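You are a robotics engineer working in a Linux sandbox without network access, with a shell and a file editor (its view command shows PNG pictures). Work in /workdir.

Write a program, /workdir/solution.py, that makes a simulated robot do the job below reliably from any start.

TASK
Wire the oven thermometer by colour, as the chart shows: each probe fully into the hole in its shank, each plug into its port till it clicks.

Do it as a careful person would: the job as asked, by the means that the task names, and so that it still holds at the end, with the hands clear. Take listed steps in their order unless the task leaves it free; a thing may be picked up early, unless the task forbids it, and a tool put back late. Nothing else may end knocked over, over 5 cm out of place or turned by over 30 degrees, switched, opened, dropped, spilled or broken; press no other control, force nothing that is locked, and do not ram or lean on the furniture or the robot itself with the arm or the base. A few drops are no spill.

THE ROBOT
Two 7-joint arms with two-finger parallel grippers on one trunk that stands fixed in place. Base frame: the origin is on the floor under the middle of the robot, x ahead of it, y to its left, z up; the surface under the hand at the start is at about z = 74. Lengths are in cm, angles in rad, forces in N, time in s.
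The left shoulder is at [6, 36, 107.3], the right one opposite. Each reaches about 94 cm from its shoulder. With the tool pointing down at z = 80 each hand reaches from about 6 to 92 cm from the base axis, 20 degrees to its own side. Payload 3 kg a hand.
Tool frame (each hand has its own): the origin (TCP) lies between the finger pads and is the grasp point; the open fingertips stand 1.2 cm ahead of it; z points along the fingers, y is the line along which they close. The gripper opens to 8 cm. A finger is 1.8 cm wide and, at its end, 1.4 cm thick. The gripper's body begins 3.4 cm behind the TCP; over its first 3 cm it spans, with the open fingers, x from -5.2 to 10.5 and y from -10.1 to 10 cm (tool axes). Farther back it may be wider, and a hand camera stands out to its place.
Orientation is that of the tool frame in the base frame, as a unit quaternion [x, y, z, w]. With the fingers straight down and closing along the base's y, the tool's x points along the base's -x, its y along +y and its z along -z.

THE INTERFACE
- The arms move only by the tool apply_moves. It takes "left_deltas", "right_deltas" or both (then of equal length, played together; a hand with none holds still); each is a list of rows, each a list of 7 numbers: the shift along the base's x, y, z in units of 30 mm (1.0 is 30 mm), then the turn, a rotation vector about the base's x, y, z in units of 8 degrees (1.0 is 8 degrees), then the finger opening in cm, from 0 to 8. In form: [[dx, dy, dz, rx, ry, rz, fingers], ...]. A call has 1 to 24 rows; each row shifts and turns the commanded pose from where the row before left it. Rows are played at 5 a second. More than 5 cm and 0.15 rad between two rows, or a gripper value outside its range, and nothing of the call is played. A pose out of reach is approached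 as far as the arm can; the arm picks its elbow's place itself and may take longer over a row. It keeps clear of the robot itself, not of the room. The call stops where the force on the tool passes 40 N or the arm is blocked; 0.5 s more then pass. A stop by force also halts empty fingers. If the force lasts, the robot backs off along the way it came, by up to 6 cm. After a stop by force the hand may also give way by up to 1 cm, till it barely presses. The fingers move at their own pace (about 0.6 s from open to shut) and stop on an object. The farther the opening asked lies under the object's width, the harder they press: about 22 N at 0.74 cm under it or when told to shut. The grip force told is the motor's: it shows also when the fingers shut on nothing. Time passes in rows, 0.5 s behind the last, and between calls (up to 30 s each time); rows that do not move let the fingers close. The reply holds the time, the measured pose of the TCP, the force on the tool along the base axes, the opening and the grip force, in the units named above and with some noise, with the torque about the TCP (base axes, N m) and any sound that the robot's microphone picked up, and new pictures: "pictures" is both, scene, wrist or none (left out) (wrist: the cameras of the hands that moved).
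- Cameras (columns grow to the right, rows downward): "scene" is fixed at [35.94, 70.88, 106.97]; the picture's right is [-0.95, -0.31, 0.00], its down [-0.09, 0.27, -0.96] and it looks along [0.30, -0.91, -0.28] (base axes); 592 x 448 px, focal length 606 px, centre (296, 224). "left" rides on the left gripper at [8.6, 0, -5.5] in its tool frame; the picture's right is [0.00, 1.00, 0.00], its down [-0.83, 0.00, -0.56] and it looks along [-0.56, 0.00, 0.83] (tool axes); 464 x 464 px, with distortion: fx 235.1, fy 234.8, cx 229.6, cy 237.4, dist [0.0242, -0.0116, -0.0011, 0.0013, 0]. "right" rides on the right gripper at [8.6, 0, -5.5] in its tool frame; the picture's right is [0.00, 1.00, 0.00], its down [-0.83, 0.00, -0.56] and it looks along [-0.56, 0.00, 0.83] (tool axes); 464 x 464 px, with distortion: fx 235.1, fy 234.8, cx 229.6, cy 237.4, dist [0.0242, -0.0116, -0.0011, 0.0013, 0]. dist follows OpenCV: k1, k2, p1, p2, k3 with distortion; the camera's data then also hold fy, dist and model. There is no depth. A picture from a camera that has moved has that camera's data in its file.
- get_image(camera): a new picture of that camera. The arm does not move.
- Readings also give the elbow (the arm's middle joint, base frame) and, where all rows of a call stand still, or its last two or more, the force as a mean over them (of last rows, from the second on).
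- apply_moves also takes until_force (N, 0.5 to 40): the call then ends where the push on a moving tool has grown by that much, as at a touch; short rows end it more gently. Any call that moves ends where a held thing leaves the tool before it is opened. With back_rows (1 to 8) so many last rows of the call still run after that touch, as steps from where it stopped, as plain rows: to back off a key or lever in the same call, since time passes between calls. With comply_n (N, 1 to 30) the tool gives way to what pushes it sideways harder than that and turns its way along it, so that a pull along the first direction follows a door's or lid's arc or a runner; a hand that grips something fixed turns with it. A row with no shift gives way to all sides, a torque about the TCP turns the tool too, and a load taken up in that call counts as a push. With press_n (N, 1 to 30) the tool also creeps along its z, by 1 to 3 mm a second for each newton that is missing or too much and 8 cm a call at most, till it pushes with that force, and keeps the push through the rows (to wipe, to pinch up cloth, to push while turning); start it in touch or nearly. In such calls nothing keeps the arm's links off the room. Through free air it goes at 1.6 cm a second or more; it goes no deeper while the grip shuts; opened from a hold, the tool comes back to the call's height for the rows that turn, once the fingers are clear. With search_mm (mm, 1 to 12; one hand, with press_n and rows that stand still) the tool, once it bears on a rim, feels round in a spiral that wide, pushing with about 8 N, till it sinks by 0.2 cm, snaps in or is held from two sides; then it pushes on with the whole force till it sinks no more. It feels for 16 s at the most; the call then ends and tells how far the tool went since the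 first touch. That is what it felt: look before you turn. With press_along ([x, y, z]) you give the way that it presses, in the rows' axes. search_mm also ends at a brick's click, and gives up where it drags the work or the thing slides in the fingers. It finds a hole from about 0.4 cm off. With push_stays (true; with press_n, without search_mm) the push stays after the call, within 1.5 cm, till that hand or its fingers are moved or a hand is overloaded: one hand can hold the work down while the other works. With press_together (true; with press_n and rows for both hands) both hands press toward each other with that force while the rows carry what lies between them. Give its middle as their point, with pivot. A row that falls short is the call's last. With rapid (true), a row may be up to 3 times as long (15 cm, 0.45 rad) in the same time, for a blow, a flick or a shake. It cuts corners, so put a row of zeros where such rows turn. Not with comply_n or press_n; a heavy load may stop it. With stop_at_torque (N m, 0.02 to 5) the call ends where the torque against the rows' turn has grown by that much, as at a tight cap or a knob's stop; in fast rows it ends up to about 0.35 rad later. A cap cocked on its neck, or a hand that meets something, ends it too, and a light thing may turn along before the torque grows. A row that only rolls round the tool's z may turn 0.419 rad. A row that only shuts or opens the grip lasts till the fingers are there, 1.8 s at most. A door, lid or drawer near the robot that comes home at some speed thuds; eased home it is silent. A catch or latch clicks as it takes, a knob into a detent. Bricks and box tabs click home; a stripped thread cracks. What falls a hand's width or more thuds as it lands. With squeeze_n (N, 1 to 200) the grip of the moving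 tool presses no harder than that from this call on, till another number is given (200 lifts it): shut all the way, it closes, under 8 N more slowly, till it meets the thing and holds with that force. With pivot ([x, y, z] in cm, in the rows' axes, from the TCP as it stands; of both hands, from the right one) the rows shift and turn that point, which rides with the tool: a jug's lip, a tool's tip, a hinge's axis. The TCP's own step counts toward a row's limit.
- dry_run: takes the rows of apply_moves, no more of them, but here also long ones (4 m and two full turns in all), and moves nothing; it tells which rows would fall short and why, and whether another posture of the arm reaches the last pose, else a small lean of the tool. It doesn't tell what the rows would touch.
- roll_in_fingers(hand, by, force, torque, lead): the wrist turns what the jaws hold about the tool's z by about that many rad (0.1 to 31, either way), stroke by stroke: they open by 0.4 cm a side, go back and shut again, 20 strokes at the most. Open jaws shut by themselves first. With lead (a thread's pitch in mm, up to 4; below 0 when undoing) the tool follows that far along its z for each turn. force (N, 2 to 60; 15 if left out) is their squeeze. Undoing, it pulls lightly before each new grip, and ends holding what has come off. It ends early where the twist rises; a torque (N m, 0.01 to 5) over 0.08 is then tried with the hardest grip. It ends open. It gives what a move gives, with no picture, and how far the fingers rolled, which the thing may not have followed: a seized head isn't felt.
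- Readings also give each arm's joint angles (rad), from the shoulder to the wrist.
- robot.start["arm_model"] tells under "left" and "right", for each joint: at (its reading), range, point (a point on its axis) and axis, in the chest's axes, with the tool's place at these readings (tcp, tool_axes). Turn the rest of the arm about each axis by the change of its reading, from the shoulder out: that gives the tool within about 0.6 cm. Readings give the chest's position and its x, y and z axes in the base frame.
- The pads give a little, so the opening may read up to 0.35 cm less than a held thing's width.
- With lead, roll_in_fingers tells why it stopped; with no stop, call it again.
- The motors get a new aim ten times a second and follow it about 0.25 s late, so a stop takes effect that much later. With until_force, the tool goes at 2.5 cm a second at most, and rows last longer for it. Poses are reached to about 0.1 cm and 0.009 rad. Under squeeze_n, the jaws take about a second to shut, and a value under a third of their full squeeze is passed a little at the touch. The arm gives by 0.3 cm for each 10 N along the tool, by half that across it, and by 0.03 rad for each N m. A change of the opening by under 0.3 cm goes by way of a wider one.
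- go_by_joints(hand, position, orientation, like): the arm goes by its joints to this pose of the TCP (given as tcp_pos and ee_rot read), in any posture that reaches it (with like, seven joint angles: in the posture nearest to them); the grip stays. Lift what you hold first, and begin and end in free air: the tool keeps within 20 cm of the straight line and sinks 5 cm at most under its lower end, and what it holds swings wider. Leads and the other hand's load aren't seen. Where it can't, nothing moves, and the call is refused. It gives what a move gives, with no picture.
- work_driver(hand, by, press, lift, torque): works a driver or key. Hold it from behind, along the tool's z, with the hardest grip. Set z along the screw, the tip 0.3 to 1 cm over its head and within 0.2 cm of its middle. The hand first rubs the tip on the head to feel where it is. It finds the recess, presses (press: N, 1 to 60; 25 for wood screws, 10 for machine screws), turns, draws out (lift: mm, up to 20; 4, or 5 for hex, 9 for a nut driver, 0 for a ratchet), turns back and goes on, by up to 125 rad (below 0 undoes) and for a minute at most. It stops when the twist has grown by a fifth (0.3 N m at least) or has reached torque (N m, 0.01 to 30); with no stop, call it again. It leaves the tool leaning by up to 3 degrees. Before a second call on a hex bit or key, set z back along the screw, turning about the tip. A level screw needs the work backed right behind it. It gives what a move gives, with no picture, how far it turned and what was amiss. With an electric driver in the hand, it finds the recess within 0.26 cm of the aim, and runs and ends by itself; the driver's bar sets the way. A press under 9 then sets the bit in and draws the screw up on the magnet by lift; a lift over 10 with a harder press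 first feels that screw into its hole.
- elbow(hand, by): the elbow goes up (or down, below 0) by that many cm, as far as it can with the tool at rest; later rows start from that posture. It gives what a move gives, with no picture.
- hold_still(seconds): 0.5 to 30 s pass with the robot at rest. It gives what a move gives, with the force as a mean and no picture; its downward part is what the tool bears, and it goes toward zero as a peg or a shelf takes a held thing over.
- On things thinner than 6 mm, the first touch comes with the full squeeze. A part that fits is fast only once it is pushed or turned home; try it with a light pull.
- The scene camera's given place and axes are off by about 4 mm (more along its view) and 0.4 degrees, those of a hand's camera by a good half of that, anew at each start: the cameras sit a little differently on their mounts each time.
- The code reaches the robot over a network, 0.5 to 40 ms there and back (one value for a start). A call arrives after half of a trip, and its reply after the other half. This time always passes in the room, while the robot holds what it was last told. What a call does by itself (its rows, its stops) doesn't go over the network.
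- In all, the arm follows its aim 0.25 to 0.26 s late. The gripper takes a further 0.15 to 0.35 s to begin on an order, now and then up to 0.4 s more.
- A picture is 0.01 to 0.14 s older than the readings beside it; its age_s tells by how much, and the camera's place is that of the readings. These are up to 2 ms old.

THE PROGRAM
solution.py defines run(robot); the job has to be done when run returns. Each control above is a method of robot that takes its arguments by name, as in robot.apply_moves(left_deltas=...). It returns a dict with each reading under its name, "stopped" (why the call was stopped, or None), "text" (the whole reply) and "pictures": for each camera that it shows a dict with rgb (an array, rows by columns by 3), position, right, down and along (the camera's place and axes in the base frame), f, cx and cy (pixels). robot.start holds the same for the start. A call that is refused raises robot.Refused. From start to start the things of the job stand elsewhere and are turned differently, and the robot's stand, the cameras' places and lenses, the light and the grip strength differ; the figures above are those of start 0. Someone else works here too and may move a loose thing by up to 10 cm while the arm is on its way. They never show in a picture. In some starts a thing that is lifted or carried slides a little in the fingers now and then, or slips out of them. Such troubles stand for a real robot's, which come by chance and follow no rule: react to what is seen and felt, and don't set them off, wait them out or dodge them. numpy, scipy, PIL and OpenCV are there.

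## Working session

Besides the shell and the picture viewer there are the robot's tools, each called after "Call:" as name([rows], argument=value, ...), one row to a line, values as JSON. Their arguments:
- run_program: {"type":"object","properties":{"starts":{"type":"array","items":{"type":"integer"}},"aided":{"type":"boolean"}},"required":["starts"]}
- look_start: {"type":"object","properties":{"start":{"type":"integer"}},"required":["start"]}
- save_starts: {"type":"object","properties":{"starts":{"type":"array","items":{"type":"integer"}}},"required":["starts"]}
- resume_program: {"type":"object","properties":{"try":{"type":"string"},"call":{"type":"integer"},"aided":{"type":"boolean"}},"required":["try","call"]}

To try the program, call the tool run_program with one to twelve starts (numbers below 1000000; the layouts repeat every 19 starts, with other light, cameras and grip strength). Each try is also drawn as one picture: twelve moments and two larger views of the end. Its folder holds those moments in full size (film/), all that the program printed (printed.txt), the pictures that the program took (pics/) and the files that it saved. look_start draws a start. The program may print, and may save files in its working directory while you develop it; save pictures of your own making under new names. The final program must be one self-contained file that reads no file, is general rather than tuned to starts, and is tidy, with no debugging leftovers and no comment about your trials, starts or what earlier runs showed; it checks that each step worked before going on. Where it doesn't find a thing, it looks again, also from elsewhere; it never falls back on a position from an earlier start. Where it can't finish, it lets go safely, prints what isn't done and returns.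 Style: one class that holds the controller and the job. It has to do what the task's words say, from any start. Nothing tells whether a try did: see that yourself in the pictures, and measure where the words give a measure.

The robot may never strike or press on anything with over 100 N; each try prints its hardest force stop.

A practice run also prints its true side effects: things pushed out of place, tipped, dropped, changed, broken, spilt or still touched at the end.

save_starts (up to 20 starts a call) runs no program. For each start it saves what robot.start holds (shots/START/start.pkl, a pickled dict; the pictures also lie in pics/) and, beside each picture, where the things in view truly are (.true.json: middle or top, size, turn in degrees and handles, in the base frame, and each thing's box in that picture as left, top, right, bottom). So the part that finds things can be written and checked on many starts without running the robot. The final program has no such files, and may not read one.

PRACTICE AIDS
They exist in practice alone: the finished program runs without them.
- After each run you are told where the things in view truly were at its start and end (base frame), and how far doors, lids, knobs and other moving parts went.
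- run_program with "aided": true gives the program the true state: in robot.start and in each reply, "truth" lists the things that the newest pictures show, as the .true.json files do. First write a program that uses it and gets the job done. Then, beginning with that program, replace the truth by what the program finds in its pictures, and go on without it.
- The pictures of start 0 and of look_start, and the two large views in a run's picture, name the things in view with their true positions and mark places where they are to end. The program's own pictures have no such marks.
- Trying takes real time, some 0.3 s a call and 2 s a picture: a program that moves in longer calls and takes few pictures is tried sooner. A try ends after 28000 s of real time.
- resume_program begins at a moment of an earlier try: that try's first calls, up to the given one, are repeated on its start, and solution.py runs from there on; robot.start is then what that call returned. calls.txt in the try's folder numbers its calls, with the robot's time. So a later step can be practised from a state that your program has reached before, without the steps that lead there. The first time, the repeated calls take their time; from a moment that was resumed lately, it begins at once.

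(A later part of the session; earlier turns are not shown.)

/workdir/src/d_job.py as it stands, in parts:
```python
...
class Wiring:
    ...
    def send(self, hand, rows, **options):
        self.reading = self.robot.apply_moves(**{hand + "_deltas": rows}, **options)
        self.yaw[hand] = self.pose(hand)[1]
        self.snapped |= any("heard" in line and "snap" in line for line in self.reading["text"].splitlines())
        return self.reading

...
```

Call:
run_program(starts=[276,277,278,279,280,281,282,283,284,285,286,287], aided=false)

```text
start 276: the program ran to its end; ended at 763 s after 446 calls; force stops 0; side effects: none; picture: runs/045_start276/film.png
truly, at the start (base frame, cm): red probe lead middle [60.3, 32.9, 74.2]; red plug middle [47.5, 40.3, 74.6], turned 67.0 degrees; red probe middle [47.4, 35.9, 74.6], turned 67.0 degrees; yellow probe lead middle [59.3, 24.3, 74.3]; yellow plug middle [46.0, 24.2, 74.6], turned 89.0 degrees; yellow probe middle [47.6, 20.2, 74.6], turned 89.0 degrees; green probe lead middle [62.7, -5.2, 74.2]; green plug middle [48.0, -5.8, 74.6], turned 116.0 degrees; green probe middle [51.2, -8.7, 74.6], turned 116.0 degrees; blue probe lead middle [63.0, -13.2, 74.2]; blue plug middle [48.3, -14.2, 74.6], turned 101.0 degrees; blue probe middle [50.6, -17.8, 74.6], turned 101.0 degrees; blue-tied lamb shank middle [73.4, 0.5, 77.2], turned -5.0 degrees; oven thermometer middle [58.2, 11.0, 75.6], turned -90.0 degrees; green-tied lamb shank middle [74.1, 7.2, 77.2], turned -5.0 degrees; red-tied lamb shank middle [75.3, 20.8, 77.2], turned -5.0 degrees
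truly, at the end (base frame, cm): red probe lead middle [66.1, 23.0, 80.0]; red plug middle [60.0, 15.7, 78.3], turned -63.0 degrees; red probe middle [72.3, 20.9, 80.6], turned 171.0 degrees; yellow probe lead middle [69.2, 16.4, 81.8]; yellow plug middle [60.0, 12.6, 78.3], turned 30.0 degrees; yellow probe middle [71.6, 14.2, 80.6], turned 98.0 degrees; green probe lead middle [68.1, 2.8, 83.9]; green plug middle [59.9, 9.5, 78.3], turned 68.0 degrees; green probe middle [71.0, 7.5, 80.6], turned 88.0 degrees; blue probe lead middle [68.9, -1.3, 80.1]; blue plug middle [59.9, 6.4, 78.3], turned -30.0 degrees; blue probe middle [70.3, 0.6, 80.6], turned 61.0 degrees; red tomato half middle [58.5, 55.3, 75.7], turned 90.0 degrees; yellow tomato half middle [65.1, 55.3, 75.7], turned 90.0 degrees; goat cheese round middle [71.8, 55.3, 75.7], turned -120.0 degrees; green tea towel middle [43.8, -44.1, 76.0], its own corners [[44.5, -29.9, 74.1], [36.2, -43.7, 74.1], [53.4, -52.7, 74.1], [47.0, -36.0, 74.3]], 23% lying open
Done: all four probes and plugs are in.

start 277: the program ran to its end; ended at 621 s after 343 calls; force stops 0; side effects: none; picture: runs/045_start277/film.png
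truly, at the start (base frame, cm): red probe lead middle [53.4, 22.8, 74.2]; red plug middle [41.7, 21.5, 74.6], turned 68.0 degrees; red probe middle [41.7, 17.2, 74.6], turned 68.0 degrees; yellow probe lead middle [68.0, 23.8, 74.2]; yellow plug middle [53.3, 25.1, 74.6], turned 92.0 degrees; yellow probe middle [55.1, 21.2, 74.6], turned 92.0 degrees; green probe lead middle [52.3, -12.4, 74.2]; green plug middle [39.4, -5.3, 74.6], turned 86.0 degrees; green probe middle [40.7, -9.4, 74.6], turned 86.0 degrees; blue probe lead middle [56.9, -34.6, 74.2]; blue plug middle [44.0, -27.3, 74.6], turned 68.0 degrees; blue probe middle [44.0, -31.6, 74.6], turned 68.0 degrees; red-tied lamb shank middle [69.2, 9.7, 77.2], turned -3.0 degrees; yellow tomato half middle [60.1, 45.3, 75.7], turned 90.0 degrees; yellow-tied lamb shank middle [68.7, 2.9, 77.2], turned -3.0 degrees; blue-tied lamb shank middle [67.9, -10.7, 77.2], turned -3.0 degrees
truly, at the end (base frame, cm): red probe lead middle [59.5, 12.4, 79.9]; red plug middle [53.9, 3.0, 78.3], turned 30.0 degrees; red probe middle [66.0, 9.8, 80.6], turned 107.0 degrees; yellow probe lead middle [63.9, 3.9, 81.5]; yellow plug middle [53.6, -0.1, 78.3], turned -61.0 degrees; yellow probe middle [65.6, 3.0, 80.6], turned 109.0 degrees; green probe lead middle [62.0, -8.8, 81.9]; green plug middle [53.4, -3.2, 78.4], turned 65.0 degrees; green probe middle [65.3, -3.9, 80.6], turned 90.0 degrees; blue probe lead middle [63.3, -12.8, 80.0]; blue plug middle [53.2, -6.2, 78.3], turned 62.0 degrees; blue probe middle [64.8, -10.6, 80.6], turned 63.0 degrees; slate board middle [63.5, 48.7, 74.3], turned -90.0 degrees; green tea towel middle [38.8, -54.1, 76.0], its own corners [[39.5, -39.9, 74.1], [31.2, -53.8,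 74.1], [48.3, -62.8, 74.1], [42.0, -46.0, 74.3]], 23% lying open; serving tray middle [65.5, -52.5, 75.2], turned -90.0 degrees; red-tied lamb shank middle [69.1, 9.7, 77.2], turned -3.0 degrees
Done: all four probes and plugs are in.

start 278: the program ran to its end; ended at 567 s after 321 calls; force stops 0; side effects: none; picture: runs/045_start278/film.png
truly, at the start (base frame, cm): red probe lead middle [58.9, 29.8, 74.2]; red plug middle [44.4, 32.3, 74.6], turned 88.0 degrees; red probe middle [45.8, 28.2, 74.6], turned 88.0 degrees; yellow probe lead middle [71.9, 24.6, 74.2]; yellow plug middle [57.2, 25.7, 74.6], turned 93.0 degrees; yellow probe middle [59.0, 21.8, 74.6], turned 93.0 degrees; green probe lead middle [57.9, -5.7, 74.2]; green plug middle [45.1, 1.5, 74.6], turned 85.0 degrees; green probe middle [46.3, -2.6, 74.6], turned 85.0 degrees; blue probe lead middle [66.4, -13.9, 74.2]; blue plug middle [51.7, -14.9, 74.6], turned 121.0 degrees; blue probe middle [55.2, -17.4, 74.6], turned 121.0 degrees; red-tied lamb shank middle [74.3, 16.3, 77.2], turned 0.0 degrees; yellow-tied lamb shank middle [74.3, 9.5, 77.2], turned 0.0 degrees; yellow tomato half middle [65.1, 50.3, 75.7], turned 90.0 degrees; red tomato half middle [58.5, 50.3, 75.7], turned 90.0 degrees
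truly, at the end (base frame, cm): red probe lead middle [66.8, 17.5, 80.2]; red plug middle [59.8, 9.2, 78.3], turned 1.0 degrees; red probe middle [71.2, 16.1, 80.6], turned 112.0 degrees; yellow probe lead middle [68.1, 13.0, 80.5]; yellow plug middle [60.2, 6.1, 78.3], turned -63.0 degrees; yellow probe middle [71.2, 9.4, 80.6], turned 114.0 degrees; green probe lead middle [68.6, -0.2, 80.8]; green plug middle [60.6, 3.0, 78.3], turned 90.0 degrees; green probe middle [71.1, 2.6, 80.6], turned 93.0 degrees; blue probe lead middle [68.6, -5.8, 80.5]; blue plug middle [61.0, -0.1, 78.3], turned -121.0 degrees; blue probe middle [71.1, -4.2, 80.6], turned 67.0 degrees; red tomato half middle [58.5, 50.3, 75.7], turned 90.0 degrees; yellow tomato half middle [65.1, 50.3, 75.7], turned 90.0 degrees; yellow tomato half middle [58.5, 57.1, 75.7], turned 90.0 degrees; green tea towel middle [43.8, -49.1, 76.0], its own corners [[44.5, -34.9, 74.1], [36.2, -48.7, 74.1], [53.4, -57.7, 74.1], [47.0, -41.0, 74.3]], 23% lying open
Not done: the yellow probe is in, but may not be fully home.

start 279: the program ran to its end; ended at 688 s after 383 calls; force stops 0; side effects: none; picture: runs/045_start279/film.png
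truly, at the start (base frame, cm): red probe lead middle [81.5, 22.8, 74.2]; red plug middle [71.0, 33.1, 74.6], turned 52.0 degrees; red probe middle [69.7, 29.0, 74.6], turned 51.0 degrees; yellow probe lead middle [70.3, 14.9, 76.0]; yellow plug middle [57.2, 20.1, 74.6], turned 73.0 degrees; yellow probe middle [57.6, 15.8, 74.6], turned 73.0 degrees; green probe lead middle [76.5, -17.3, 74.2]; green plug middle [63.8, -9.9, 74.6], turned 70.0 degrees; green probe middle [63.9, -14.2, 74.6], turned 70.0 degrees; blue probe lead middle [63.9, -33.7, 74.2]; blue plug middle [52.9, -23.9, 74.6], turned 55.0 degrees; blue probe middle [52.0, -28.1, 74.6], turned 55.0 degrees; oven thermometer middle [64.5, 3.2, 75.6], turned -88.0 degrees; red-tied lamb shank middle [79.3, 11.3, 77.2], turned 0.0 degrees; yellow-tied lamb shank middle [79.3, 4.5, 77.2], turned 0.0 degrees; blue-tied lamb shank middle [79.3, -9.1, 77.2], turned 0.0 degrees
truly, at the end (base frame, cm): red probe lead middle [75.7, 11.5, 81.2]; red plug middle [66.0, 7.9, 78.3], turned -153.0 degrees; red probe middle [76.2, 11.2, 80.6], turned 86.0 degrees; yellow probe lead middle [76.7, 7.0, 83.6]; yellow plug middle [66.1, 4.8, 78.3], turned -88.0 degrees; yellow probe middle [76.1, 4.5, 80.6], turned 113.0 degrees; green probe lead middle [74.2, -2.7, 81.1]; green plug middle [66.3, 1.7, 78.3], turned -18.0 degrees; green probe middle [76.1, -2.4, 80.6], turned 93.0 degrees; blue probe lead middle [74.1, -11.1, 80.3]; blue plug middle [66.4, -1.4, 78.3], turned 61.0 degrees; blue probe middle [76.2, -9.1, 80.6], turned 67.0 degrees; yellow tomato half middle [70.1, 45.3, 75.7], turned 90.0 degrees; green tea towel middle [48.8, -54.1, 76.0], its own corners [[49.5, -39.9, 74.1], [41.2, -53.7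, 74.1], [58.4, -62.7, 74.1], [52.0, -46.0, 74.3]], 23% lying open; slate board middle [73.5, 48.7, 74.3], turned -90.0 degrees; blue-tied lamb shank middle [79.3, -9.1, 77.2], turned -1.0 degrees
Done: all four probes and plugs are in.

start 280: the program ran to its end; ended at 708 s after 407 calls; force stops 0; side effects: none; picture: runs/045_start280/film.png
truly, at the start (base frame, cm): red probe lead middle [55.9, 20.6, 74.2]; red plug middle [44.9, 30.4, 74.6], turned 56.0 degrees; red probe middle [43.9, 26.2, 74.6], turned 56.0 degrees; yellow probe lead middle [63.8, 16.4, 74.3]; yellow plug middle [49.5, 18.2, 74.6], turned 82.0 degrees; yellow probe middle [50.6, 14.0, 74.6], turned 82.0 degrees; green probe lead middle [52.3, -12.2, 74.2]; green plug middle [39.0, -10.0, 74.6], turned 121.0 degrees; green probe middle [42.4, -12.6, 74.6], turned 121.0 degrees; blue probe lead middle [57.8, -30.9, 74.2]; blue plug middle [43.8, -26.3, 74.6], turned 79.0 degrees; blue probe middle [44.6, -30.6, 74.6], turned 79.0 degrees; red-tied lamb shank middle [68.2, 9.2, 77.2], turned 2.0 degrees; yellow-tied lamb shank middle [68.4, 2.4, 77.2], turned 2.0 degrees; blue-tied lamb shank middle [68.8, -11.2, 77.2], turned 2.0 degrees; oven thermometer middle [52.4, -0.5, 75.6], turned -80.0 degrees
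truly, at the end (base frame, cm): red probe lead middle [61.9, 11.6, 79.8]; red plug middle [53.2, 4.3, 78.3], turned -146.0 degrees; red probe middle [65.1, 9.0, 80.6], turned 103.0 degrees; yellow probe lead middle [63.4, 8.2, 82.3]; yellow plug middle [53.8, 1.3, 78.3], turned -62.0 degrees; yellow probe middle [65.2, 2.2, 80.6], turned 115.0 degrees; green probe lead middle [62.6, -8.8, 81.8]; green plug middle [54.3, -1.8, 78.3], turned 67.0 degrees; green probe middle [65.5, -4.7, 80.6], turned 85.0 degrees; blue probe lead middle [64.2, -12.8, 80.1]; blue plug middle [54.8, -4.8, 78.3], turned 54.0 degrees; blue probe middle [65.7, -11.5, 80.6], turned 69.0 degrees; red tomato half middle [53.5, 45.3, 75.7], turned 90.0 degrees; yellow tomato half middle [60.1, 45.3, 75.7], turned 90.0 degrees; goat cheese round middle [66.8, 45.3, 75.7], turned -120.0 degrees; slate board middle [63.5, 48.7, 74.3], turned -90.0 degrees
Done: all four probes and plugs are in.

start 281: the program ran to its end; ended at 521 s after 301 calls; force stops 0; side effects: none; picture: runs/045_start281/film.png
truly, at the start (base frame, cm): red probe lead middle [58.1, 36.6, 74.2]; red plug middle [45.9, 44.7, 74.6], turned 64.0 degrees; red probe middle [45.5, 40.4, 74.6], turned 64.0 degrees; yellow probe lead middle [52.4, 15.7, 75.4]; yellow plug middle [40.8, 23.8, 74.6], turned 63.0 degrees; yellow probe middle [40.4, 19.5, 74.6], turned 63.0 degrees; green probe lead middle [53.7, -15.3, 74.3]; green plug middle [41.9, -6.4, 74.6], turned 62.0 degrees; green probe middle [41.4, -10.7, 74.6], turned 62.0 degrees; blue probe lead middle [54.8, -12.6, 74.3]; blue plug middle [41.3, -18.7, 74.6], turned 122.0 degrees; blue probe middle [44.9, -21.2, 74.6], turned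 118.0 degrees; blue-tied lamb shank middle [70.0, 1.6, 77.2], turned 0.0 degrees; oven thermometer middle [53.9, 10.6, 75.6], turned -95.0 degrees; red-tied lamb shank middle [70.0, 22.0, 77.2], turned 0.0 degrees; yellow-tied lamb shank middle [70.0, 15.2, 77.2], turned 0.0 degrees
truly, at the end (base frame, cm): red probe lead middle [62.8, 22.9, 80.0]; red plug middle [56.1, 15.1, 78.3], turned -62.0 degrees; red probe middle [67.0, 21.8, 80.6], turned 101.0 degrees; yellow probe lead middle [65.0, 14.5, 79.9]; yellow plug middle [55.8, 12.0, 78.3], turned -61.0 degrees; yellow probe middle [66.9, 15.1, 80.6], turned 112.0 degrees; green probe lead middle [64.2, 7.8, 80.7]; green plug middle [55.5, 8.9, 78.3], turned 62.0 degrees; green probe middle [66.7, 8.3, 80.6], turned 95.0 degrees; blue probe lead middle [64.4, -1.3, 79.9]; blue plug middle [55.3, 5.8, 78.3], turned -28.0 degrees; blue probe middle [66.9, 1.4, 80.6], turned 70.0 degrees; red tomato half middle [53.5, 55.3, 75.7], turned 90.0 degrees; yellow tomato half middle [60.1, 55.3, 75.7], turned 90.0 degrees; goat cheese round middle [66.8, 55.3, 75.7], turned -120.0 degrees; red tomato half middle [60.1, 62.1, 75.7], turned 90.0 degrees
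Not done: the green probe is in, but may not be fully home.

start 282: the program ran to its end; ended at 634 s after 366 calls; force stops 0; side effects: none; picture: runs/045_start282/film.png
truly, at the start (base frame, cm): red probe lead middle [80.1, 36.5, 74.2]; red plug middle [66.5, 30.9, 74.6], turned 120.0 degrees; red probe middle [69.9, 28.3, 74.6], turned 118.0 degrees; yellow probe lead middle [63.0, 23.0, 74.2]; yellow plug middle [48.6, 20.1, 74.6], turned 109.0 degrees; yellow probe middle [51.4, 16.8, 74.6], turned 109.0 degrees; green probe lead middle [69.0, -23.5, 74.3]; green plug middle [58.6, -13.0, 74.6], turned 52.0 degrees; green probe middle [57.4, -17.1, 74.6], turned 52.0 degrees; blue probe lead middle [73.6, -25.4, 74.3]; blue plug middle [59.2, -28.7, 74.6], turned 111.0 degrees; blue probe middle [62.0, -31.9, 74.6], turned 110.0 degrees; red-tied lamb shank middle [75.4, 10.0, 77.2], turned -3.0 degrees; red tomato half middle [58.5, 45.3, 75.7], turned 90.0 degrees; yellow tomato half middle [65.1, 45.3, 75.7], turned 90.0 degrees; blue-tied lamb shank middle [74.4, -10.4, 77.2], turned -3.0 degrees
truly, at the end (base frame, cm): red probe lead middle [70.6, 12.3, 80.1]; red plug middle [60.1, 5.5, 78.3], turned -3.0 degrees; red probe middle [72.4, 10.0, 80.6], turned 83.0 degrees; yellow probe lead middle [68.7, 7.7, 82.2]; yellow plug middle [60.2, 2.4, 78.3], turned -61.0 degrees; yellow probe middle [72.0, 3.3, 80.6], turned 110.0 degrees; green probe lead middle [66.5, -5.9, 79.7]; green plug middle [60.3, -0.7, 78.3], turned 150.0 degrees; green probe middle [71.5, -3.4, 80.6], turned 94.0 degrees; blue probe lead middle [66.9, -10.4, 79.5]; blue plug middle [60.4, -3.8, 78.3], turned -26.0 degrees; blue probe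 middle [71.3, -10.2, 80.6], turned 84.0 degrees; green tea towel middle [43.8, -54.1, 76.0], its own corners [[44.5, -39.9, 74.1], [36.2, -53.7, 74.1], [53.4, -62.7, 74.1], [47.0, -46.0, 74.3]], 23% lying open; goat cheese round middle [71.8, 45.3, 75.7], turned -120.0 degrees; slate board middle [68.5, 48.7, 74.3], turned -90.0 degrees; serving tray middle [70.5, -52.5, 75.2], turned -90.0 degrees
Done: all four probes and plugs are in.

start 283: the program ran to its end; ended at 594 s after 330 calls; force stops 0; side effects: none; picture: runs/045_start283/film.png
truly, at the start (base frame, cm): red probe lead middle [84.1, 33.5, 74.2]; red plug middle [69.7, 34.7, 74.6], turned 86.0 degrees; red probe middle [71.0, 30.5, 74.6], turned 86.0 degrees; yellow probe lead middle [61.3, 23.9, 74.2]; yellow plug middle [48.7, 28.6, 74.6], turned 57.0 degrees; yellow probe middle [47.9, 24.4, 74.6], turned 56.0 degrees; green probe lead middle [68.3, -11.0, 74.2]; green plug middle [53.9, -8.0, 74.6], turned 86.0 degrees; green probe middle [55.2, -12.1, 74.6], turned 86.0 degrees; blue probe lead middle [60.4, -21.3, 74.2]; blue plug middle [45.8, -18.8, 74.6], turned 87.0 degrees; blue probe middle [47.3, -22.9, 74.6], turned 87.0 degrees; oven thermometer middle [57.3, 7.3, 75.6], turned -92.0 degrees; red-tied lamb shank middle [74.2, 17.0, 77.2], turned -1.0 degrees; yellow-tied lamb shank middle [74.1, 10.2, 77.2], turned -1.0 degrees; blue-tied lamb shank middle [74.0, -3.4, 77.2], turned -1.0 degrees
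truly, at the end (base frame, cm): red probe lead middle [70.5, 18.4, 80.9]; red plug middle [59.2, 12.0, 78.3], turned -63.0 degrees; red probe middle [71.1, 17.0, 80.6], turned 85.0 degrees; yellow probe lead middle [66.4, 15.5, 80.1]; yellow plug middle [59.1, 8.9, 78.3], turned -1.0 degrees; yellow probe middle [71.0, 10.1, 80.6], turned 109.0 degrees; green probe lead middle [68.9, -1.6, 82.2]; green plug middle [59.0, 5.8, 78.3], turned 60.0 degrees; green probe middle [70.9, 3.4, 80.6], turned 93.0 degrees; blue probe lead middle [67.1, -4.1, 79.7]; blue plug middle [59.0, 2.7, 78.3], turned -28.0 degrees; blue probe middle [70.9, -3.5, 80.6], turned 67.0 degrees; goat cheese round middle [71.8, 50.3, 75.7], turned -120.0 degrees; slate board middle [68.5, 53.7, 74.3], turned -90.0 degrees; green tea towel middle [43.8, -49.1, 76.0], its own corners [[44.5, -34.9, 74.1], [36.2, -48.7, 74.1], [53.4, -57.7, 74.1], [47.0, -41.0, 74.3]], 23% lying open; goat cheese round middle [78.5, 50.3, 75.7], turned 140.0 degrees
Done: all four probes and plugs are in.

start 284: the program ran to its end; ended at 575 s after 319 calls; force stops 0; side effects: none; picture: runs/045_start284/film.png
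truly, at the start (base frame, cm): red probe lead middle [81.2, 33.5, 74.2]; red plug middle [66.5, 31.6, 74.6], turned 105.0 degrees; red probe middle [69.1, 28.1, 74.6], turned 105.0 degrees; yellow probe lead middle [60.0, 16.8, 74.2]; yellow plug middle [45.6, 16.0, 74.6], turned 93.0 degrees; yellow probe middle [47.5, 12.1, 74.6], turned 93.0 degrees; green probe lead middle [59.1, -26.9, 74.3]; green plug middle [49.2, -15.9, 74.6], turned 52.0 degrees; green probe middle [48.1, -20.1, 74.6], turned 55.0 degrees; blue probe lead middle [63.6, -31.8, 74.3]; blue plug middle [49.7, -26.8, 74.6], turned 70.0 degrees; blue probe middle [50.4, -31.0, 74.6], turned 78.0 degrees; red tomato half middle [58.5, 45.3, 75.7], turned 90.0 degrees; yellow tomato half middle [65.1, 45.3, 75.7], turned 90.0 degrees; goat cheese round middle [71.8, 45.3, 75.7], turned -120.0 degrees; red-tied lamb shank middle [73.0, 9.7, 77.2], turned -1.0 degrees
truly, at the end (base frame, cm): red probe lead middle [68.1, 9.7, 81.3]; red plug middle [59.1, 1.8, 78.3], turned -63.0 degrees; red probe middle [69.8, 9.6, 80.6], turned 86.0 degrees; yellow probe lead middle [65.5, 5.9, 82.8]; yellow plug middle [58.3, -1.2, 78.3], turned -153.0 degrees; yellow probe middle [69.9, 2.8, 80.6], turned 113.0 degrees; green probe lead middle [70.0, -7.0, 82.1]; green plug middle [57.5, -4.2, 78.3], turned -119.0 degrees; green probe middle [69.7, -4.0, 80.6], turned 95.0 degrees; blue probe lead middle [65.7, -12.2, 80.5]; blue plug middle [56.7, -7.2, 78.3], turned -27.0 degrees; blue probe middle [69.7, -10.8, 80.6], turned 66.0 degrees; green tea towel middle [43.8, -54.1, 76.0], its own corners [[44.5, -39.9, 74.1], [36.2, -53.7, 74.1], [53.4, -62.7, 74.1], [47.0, -46.0, 74.3]], 23% lying open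; yellow tomato half middle [65.1, 45.3, 75.7], turned 90.0 degrees; goat cheese round middle [71.8, 45.3, 75.7], turned -120.0 degrees; serving tray middle [70.5, -52.5, 75.2], turned -90.0 degrees
Done: all four probes and plugs are in.

start 285: the program ran to its end; ended at 764 s after 433 calls; force stops 0; side effects: none; picture: runs/045_start285/film.png
truly, at the start (base frame, cm): red probe lead middle [61.5, 17.1, 74.2]; red plug middle [48.8, 21.0, 74.6], turned 59.0 degrees; red probe middle [48.1, 16.7, 74.6], turned 59.0 degrees; yellow probe lead middle [62.1, 10.3, 74.2]; yellow plug middle [48.6, 10.1, 74.6], turned 79.0 degrees; yellow probe middle [49.4, 5.9, 74.6], turned 79.0 degrees; green probe lead middle [68.5, -29.6, 74.2]; green plug middle [56.8, -20.8, 74.6], turned 60.0 degrees; green probe middle [56.2, -25.0, 74.6], turned 60.0 degrees; blue probe lead middle [59.6, -25.8, 74.5]; blue plug middle [45.6, -29.5, 74.6], turned 111.0 degrees; blue probe middle [48.5, -32.7, 74.6], turned 110.0 degrees; blue-tied lamb shank middle [73.5, -15.2, 77.2], turned -4.0 degrees; oven thermometer middle [58.2, -5.6, 75.6], turned -94.0 degrees; green-tied lamb shank middle [74.0, -8.4, 77.2], turned -4.0 degrees; yellow-tied lamb shank middle [74.5, -1.6, 77.2], turned -4.0 degrees
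truly, at the end (base frame, cm): red probe lead middle [66.6, 8.3, 80.2]; red plug middle [60.2, -0.6, 78.3], turned 27.0 degrees; red probe middle [71.8, 5.3, 80.6], turned 108.0 degrees; yellow probe lead middle [66.2, 1.6, 79.7]; yellow plug middle [60.0, -3.7, 78.3], turned -60.0 degrees; yellow probe middle [71.3, -1.5, 80.6], turned 113.0 degrees; green probe lead middle [69.7, -13.7, 82.6]; green plug middle [59.8, -6.8, 78.3], turned 144.0 degrees; green probe middle [70.8, -8.3, 80.6], turned 89.0 degrees; blue probe lead middle [68.1, -17.3, 79.5]; blue plug middle [59.7, -9.9, 78.3], turned -28.0 degrees; blue probe middle [70.3, -15.1, 80.6], turned 64.0 degrees; green tea towel middle [43.8, -59.1, 76.0], its own corners [[44.5, -44.9, 74.1], [36.2, -58.7, 74.1], [53.4, -67.7, 74.1], [47.0, -51.0, 74.3]], 23% lying open; goat cheese round middle [71.8, 40.3, 75.7], turned -120.0 degrees; slate board middle [68.5, 43.7, 74.3], turned -90.0 degrees; serving tray middle [70.5, -57.5, 75.2], turned -90.0 degrees
Done: all four probes and plugs are in.

start 286: the program ran to its end; ended at 566 s after 310 calls; force stops 0; side effects: none; picture: runs/045_start286/film.png
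truly, at the start (base frame, cm): red probe lead middle [75.6, 34.0, 74.2]; red plug middle [61.8, 39.2, 74.6], turned 77.0 degrees; red probe middle [62.4, 34.9, 74.6], turned 77.0 degrees; yellow probe lead middle [78.1, 24.6, 74.2]; yellow plug middle [64.7, 29.7, 74.6], turned 68.0 degrees; yellow probe middle [64.6, 25.4, 74.6], turned 67.0 degrees; green probe lead middle [62.6, 2.4, 75.5]; green plug middle [51.7, -6.2, 74.6], turned 129.0 degrees; green probe middle [55.5, -8.3, 74.6], turned 129.0 degrees; blue probe lead middle [76.3, -16.8, 74.2]; blue plug middle [62.0, -20.3, 74.6], turned 111.0 degrees; blue probe middle [64.9, -23.5, 74.6], turned 111.0 degrees; blue-tied lamb shank middle [78.7, -3.6, 77.2], turned -1.0 degrees; green-tied lamb shank middle [78.8, 3.2, 77.2], turned -1.0 degrees; red tomato half middle [63.5, 50.3, 75.7], turned 90.0 degrees; oven thermometer middle [62.7, 7.5, 75.6], turned -84.0 degrees
truly, at the end (base frame, cm): red probe lead middle [73.5, 19.7, 80.3]; red plug middle [63.9, 12.4, 78.3], turned -153.0 degrees; red probe middle [75.8, 16.8, 80.6], turned 91.0 degrees; yellow probe lead middle [72.4, 9.8, 84.3]; yellow plug middle [64.3, 9.3, 78.3], turned -124.0 degrees; yellow probe middle [75.7, 10.0, 80.6], turned 113.0 degrees; green probe lead middle [68.3, 7.8, 82.2]; green plug middle [64.6, 6.3, 78.3], turned 144.0 degrees; green probe middle [75.7, 3.3, 80.6], turned 95.0 degrees; blue probe lead middle [75.3, -2.2, 82.2]; blue plug middle [64.9, 3.2, 78.3], turned -28.0 degrees; blue probe middle [75.6, -3.7, 80.6], turned 82.0 degrees; red tomato half middle [63.5, 50.3, 75.7], turned 90.0 degrees; yellow tomato half middle [70.1, 50.3, 75.7], turned 90.0 degrees; green tea towel middle [48.8, -49.1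, 76.0], its own corners [[49.5, -34.9, 74.1], [41.2, -48.7, 74.1], [58.4, -57.7, 74.1], [52.0, -41.0, 74.3]], 23% lying open; slate board middle [73.5, 53.7, 74.3], turned -90.0 degrees
Done: all four probes and plugs are in.

start 287: the program ran to its end; ended at 591 s after 341 calls; force stops 0; side effects: none; picture: runs/045_start287/film.png
truly, at the start (base frame, cm): red probe lead middle [56.5, 25.4, 74.5]; red plug middle [43.8, 31.5, 74.6], turned 64.0 degrees; red probe middle [43.5, 27.2, 74.6], turned 64.0 degrees; yellow probe lead middle [68.1, 36.1, 74.2]; yellow plug middle [54.2, 31.3, 74.6], turned 116.0 degrees; yellow probe middle [57.4, 28.4, 74.6], turned 116.0 degrees; green probe lead middle [56.6, -14.3, 74.2]; green plug middle [41.9, -15.2, 74.6], turned 101.0 degrees; green probe middle [44.2, -18.8, 74.6], turned 101.0 degrees; blue probe lead middle [68.4, -24.2, 74.2]; blue plug middle [54.9, -18.1, 74.6], turned 73.0 degrees; blue probe middle [55.3, -22.4, 74.6], turned 73.0 degrees; blue-tied lamb shank middle [69.5, -4.8, 77.2], turned 1.0 degrees; red tomato half middle [53.5, 50.3, 75.7], turned 90.0 degrees; oven thermometer middle [54.5, 8.4, 75.6], turned -88.0 degrees; green-tied lamb shank middle [69.3, 2.0, 77.2], turned 1.0 degrees
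truly, at the end (base frame, cm): red probe lead middle [65.2, 18.9, 80.5]; red plug middle [56.0, 13.1, 78.3], turned 23.0 degrees; red probe middle [66.0, 15.4, 80.6], turned 112.0 degrees; yellow probe lead middle [64.7, 10.0, 84.3]; yellow plug middle [56.1, 10.0, 78.3], turned -151.0 degrees; yellow probe middle [66.0, 8.6, 80.6], turned 76.0 degrees; green probe lead middle [62.3, 2.4, 80.9]; green plug middle [56.2, 6.9, 78.3], turned -27.0 degrees; green probe middle [66.2, 1.8, 80.6], turned 79.0 degrees; blue probe lead middle [64.6, -6.2, 80.9]; blue plug middle [56.3, 3.7, 78.3], turned 62.0 degrees; blue probe middle [66.1, -4.9, 80.6], turned 78.0 degrees; red tomato half middle [53.5, 50.3, 75.7], turned 90.0 degrees; yellow tomato half middle [60.1, 50.3, 75.7], turned 90.0 degrees; slate board middle [63.5, 53.7, 74.3], turned -90.0 degrees; blue-tied lamb shank middle [69.2, -5.0, 77.2], turned -4.0 degrees
Not done: the blue plug is in, but may not be fully home.
```

```bash
cd /workdir; python3 - <<'EOF'
import cv2,glob,numpy as np
ims=[]
for s in (278,281,287):
    f=sorted(glob.glob(f'/workdir/runs/045_start{s}/pics/*.png'))[-1]
    im=cv2.resize(cv2.imread(f)[::-1,::-1][60:380,70:390],(520,520),interpolation=cv2.INTER_CUBIC)
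    cv2.putText(im,f"{s} {f.split('/')[-1]}",(6,20),0,.6,(255,255,255),2); ims.append(im)
cv2.imwrite('/workdir/view/a.png',np.hstack(ims))
EOF
tail -34 runs/045_start287/calls.txt | sed 's/apply_moves/am/' | tr '\n' ';'
```

```text
308 537.7 s am;309 538.0 s dry_run;310 539.7 s am;311 541.5 s am;312 542.8 s am;313 543.5 s am;314 544.5 s am;315 544.5 s dry_run;316 549.5 s am;317 550.2 s am;318 550.2 s dry_run;319 553.3 s am;320 554.1 s am;321 557.2 s am;322 559.2 s am;323 559.9 s am;324 560.7 s am;325 561.4 s am;326 562.9 s am;327 567.3 s am;328 568.9 s am;329 570.8 s am;330 571.8 s am;331 572.5 s am;332 573.4 s am;333 574.1 s am;334 575.1 s am;335 575.8 s am;336 577.4 s am;337 579.1 s am;338 582.6 s am;339 583.3 s am;340 586.5 s am;341 590.8 s go_by_joints;
```

View /workdir/view/a.png

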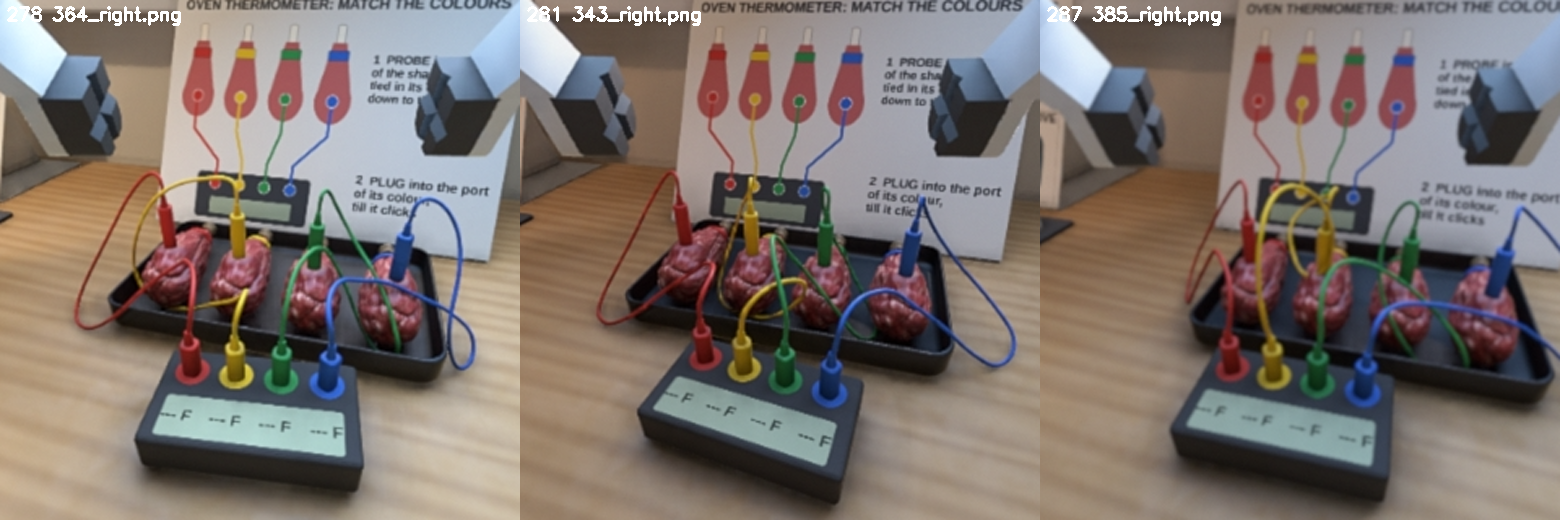

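```bash
cd /workdir && cmp solution.py /tmp/w/final_043.py && cat > solution.py <<'EOF'
def run(robot):
    print([line for line in robot.start["text"].splitlines() if "heard" in line or "right_tcp" in line or "stop" in line])
EOF
```

```text
(no output)
```

Call:
resume_program(try="045_start287", call=329)

```text
start 287: the program ran to its end; ended at 571 s after 0 calls; force stops 0; side effects: blue plug is still touched; picture: runs/046_start287/film.png
truly, at the start (base frame, cm): red probe lead middle [56.5, 25.4, 74.5]; red plug middle [43.8, 31.5, 74.6], turned 64.0 degrees; red probe middle [43.5, 27.2, 74.6], turned 64.0 degrees; yellow probe lead middle [68.1, 36.1, 74.2]; yellow plug middle [54.2, 31.3, 74.6], turned 116.0 degrees; yellow probe middle [57.4, 28.4, 74.6], turned 116.0 degrees; green probe lead middle [56.6, -14.3, 74.2]; green plug middle [41.9, -15.2, 74.6], turned 101.0 degrees; green probe middle [44.2, -18.8, 74.6], turned 101.0 degrees; blue probe lead middle [68.4, -24.2, 74.2]; blue plug middle [54.9, -18.1, 74.6], turned 73.0 degrees; blue probe middle [55.3, -22.4, 74.6], turned 73.0 degrees; blue-tied lamb shank middle [69.5, -4.8, 77.2], turned 1.0 degrees; red tomato half middle [53.5, 50.3, 75.7], turned 90.0 degrees; oven thermometer middle [54.5, 8.4, 75.6], turned -88.0 degrees; green-tied lamb shank middle [69.3, 2.0, 77.2], turned 1.0 degrees
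truly, at the end (base frame, cm): red probe lead middle [65.2, 18.9, 80.5]; red plug middle [56.0, 13.1, 78.3], turned 23.0 degrees; red probe middle [66.0, 15.4, 80.6], turned 112.0 degrees; yellow probe lead middle [64.7, 10.0, 84.3]; yellow plug middle [56.1, 10.0, 78.3], turned -151.0 degrees; yellow probe middle [66.0, 8.6, 80.6], turned 76.0 degrees; green probe lead middle [62.3, 2.4, 80.9]; green plug middle [56.2, 6.9, 78.3], turned -27.0 degrees; green probe middle [66.2, 1.8, 80.6], turned 79.0 degrees; blue probe lead middle [64.6, -6.2, 80.9]; blue plug middle [56.3, 3.7, 78.3], turned 62.0 degrees; blue probe middle [66.1, -4.9, 80.6], turned 78.0 degrees; oven thermometer middle [54.5, 8.4, 75.6], turned -88.0 degrees; green-tied lamb shank middle [69.3, 2.0, 77.2], turned 1.0 degrees; yellow-tied lamb shank middle [69.1, 8.8, 77.2], turned 2.0 degrees; roasting tin middle [69.0, 5.3, 75.4], turned -89.0 degrees
['right_tcp_pos: [55.79, 2.81, 79.14]', 'heard: snap']
```

```bash
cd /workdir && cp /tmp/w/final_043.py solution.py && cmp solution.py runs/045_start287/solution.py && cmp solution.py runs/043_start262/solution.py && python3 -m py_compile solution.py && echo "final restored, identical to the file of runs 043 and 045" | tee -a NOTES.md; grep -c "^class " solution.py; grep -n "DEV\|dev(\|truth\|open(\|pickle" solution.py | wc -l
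```

```text
final restored, identical to the file of runs 043 and 045
1
0
```

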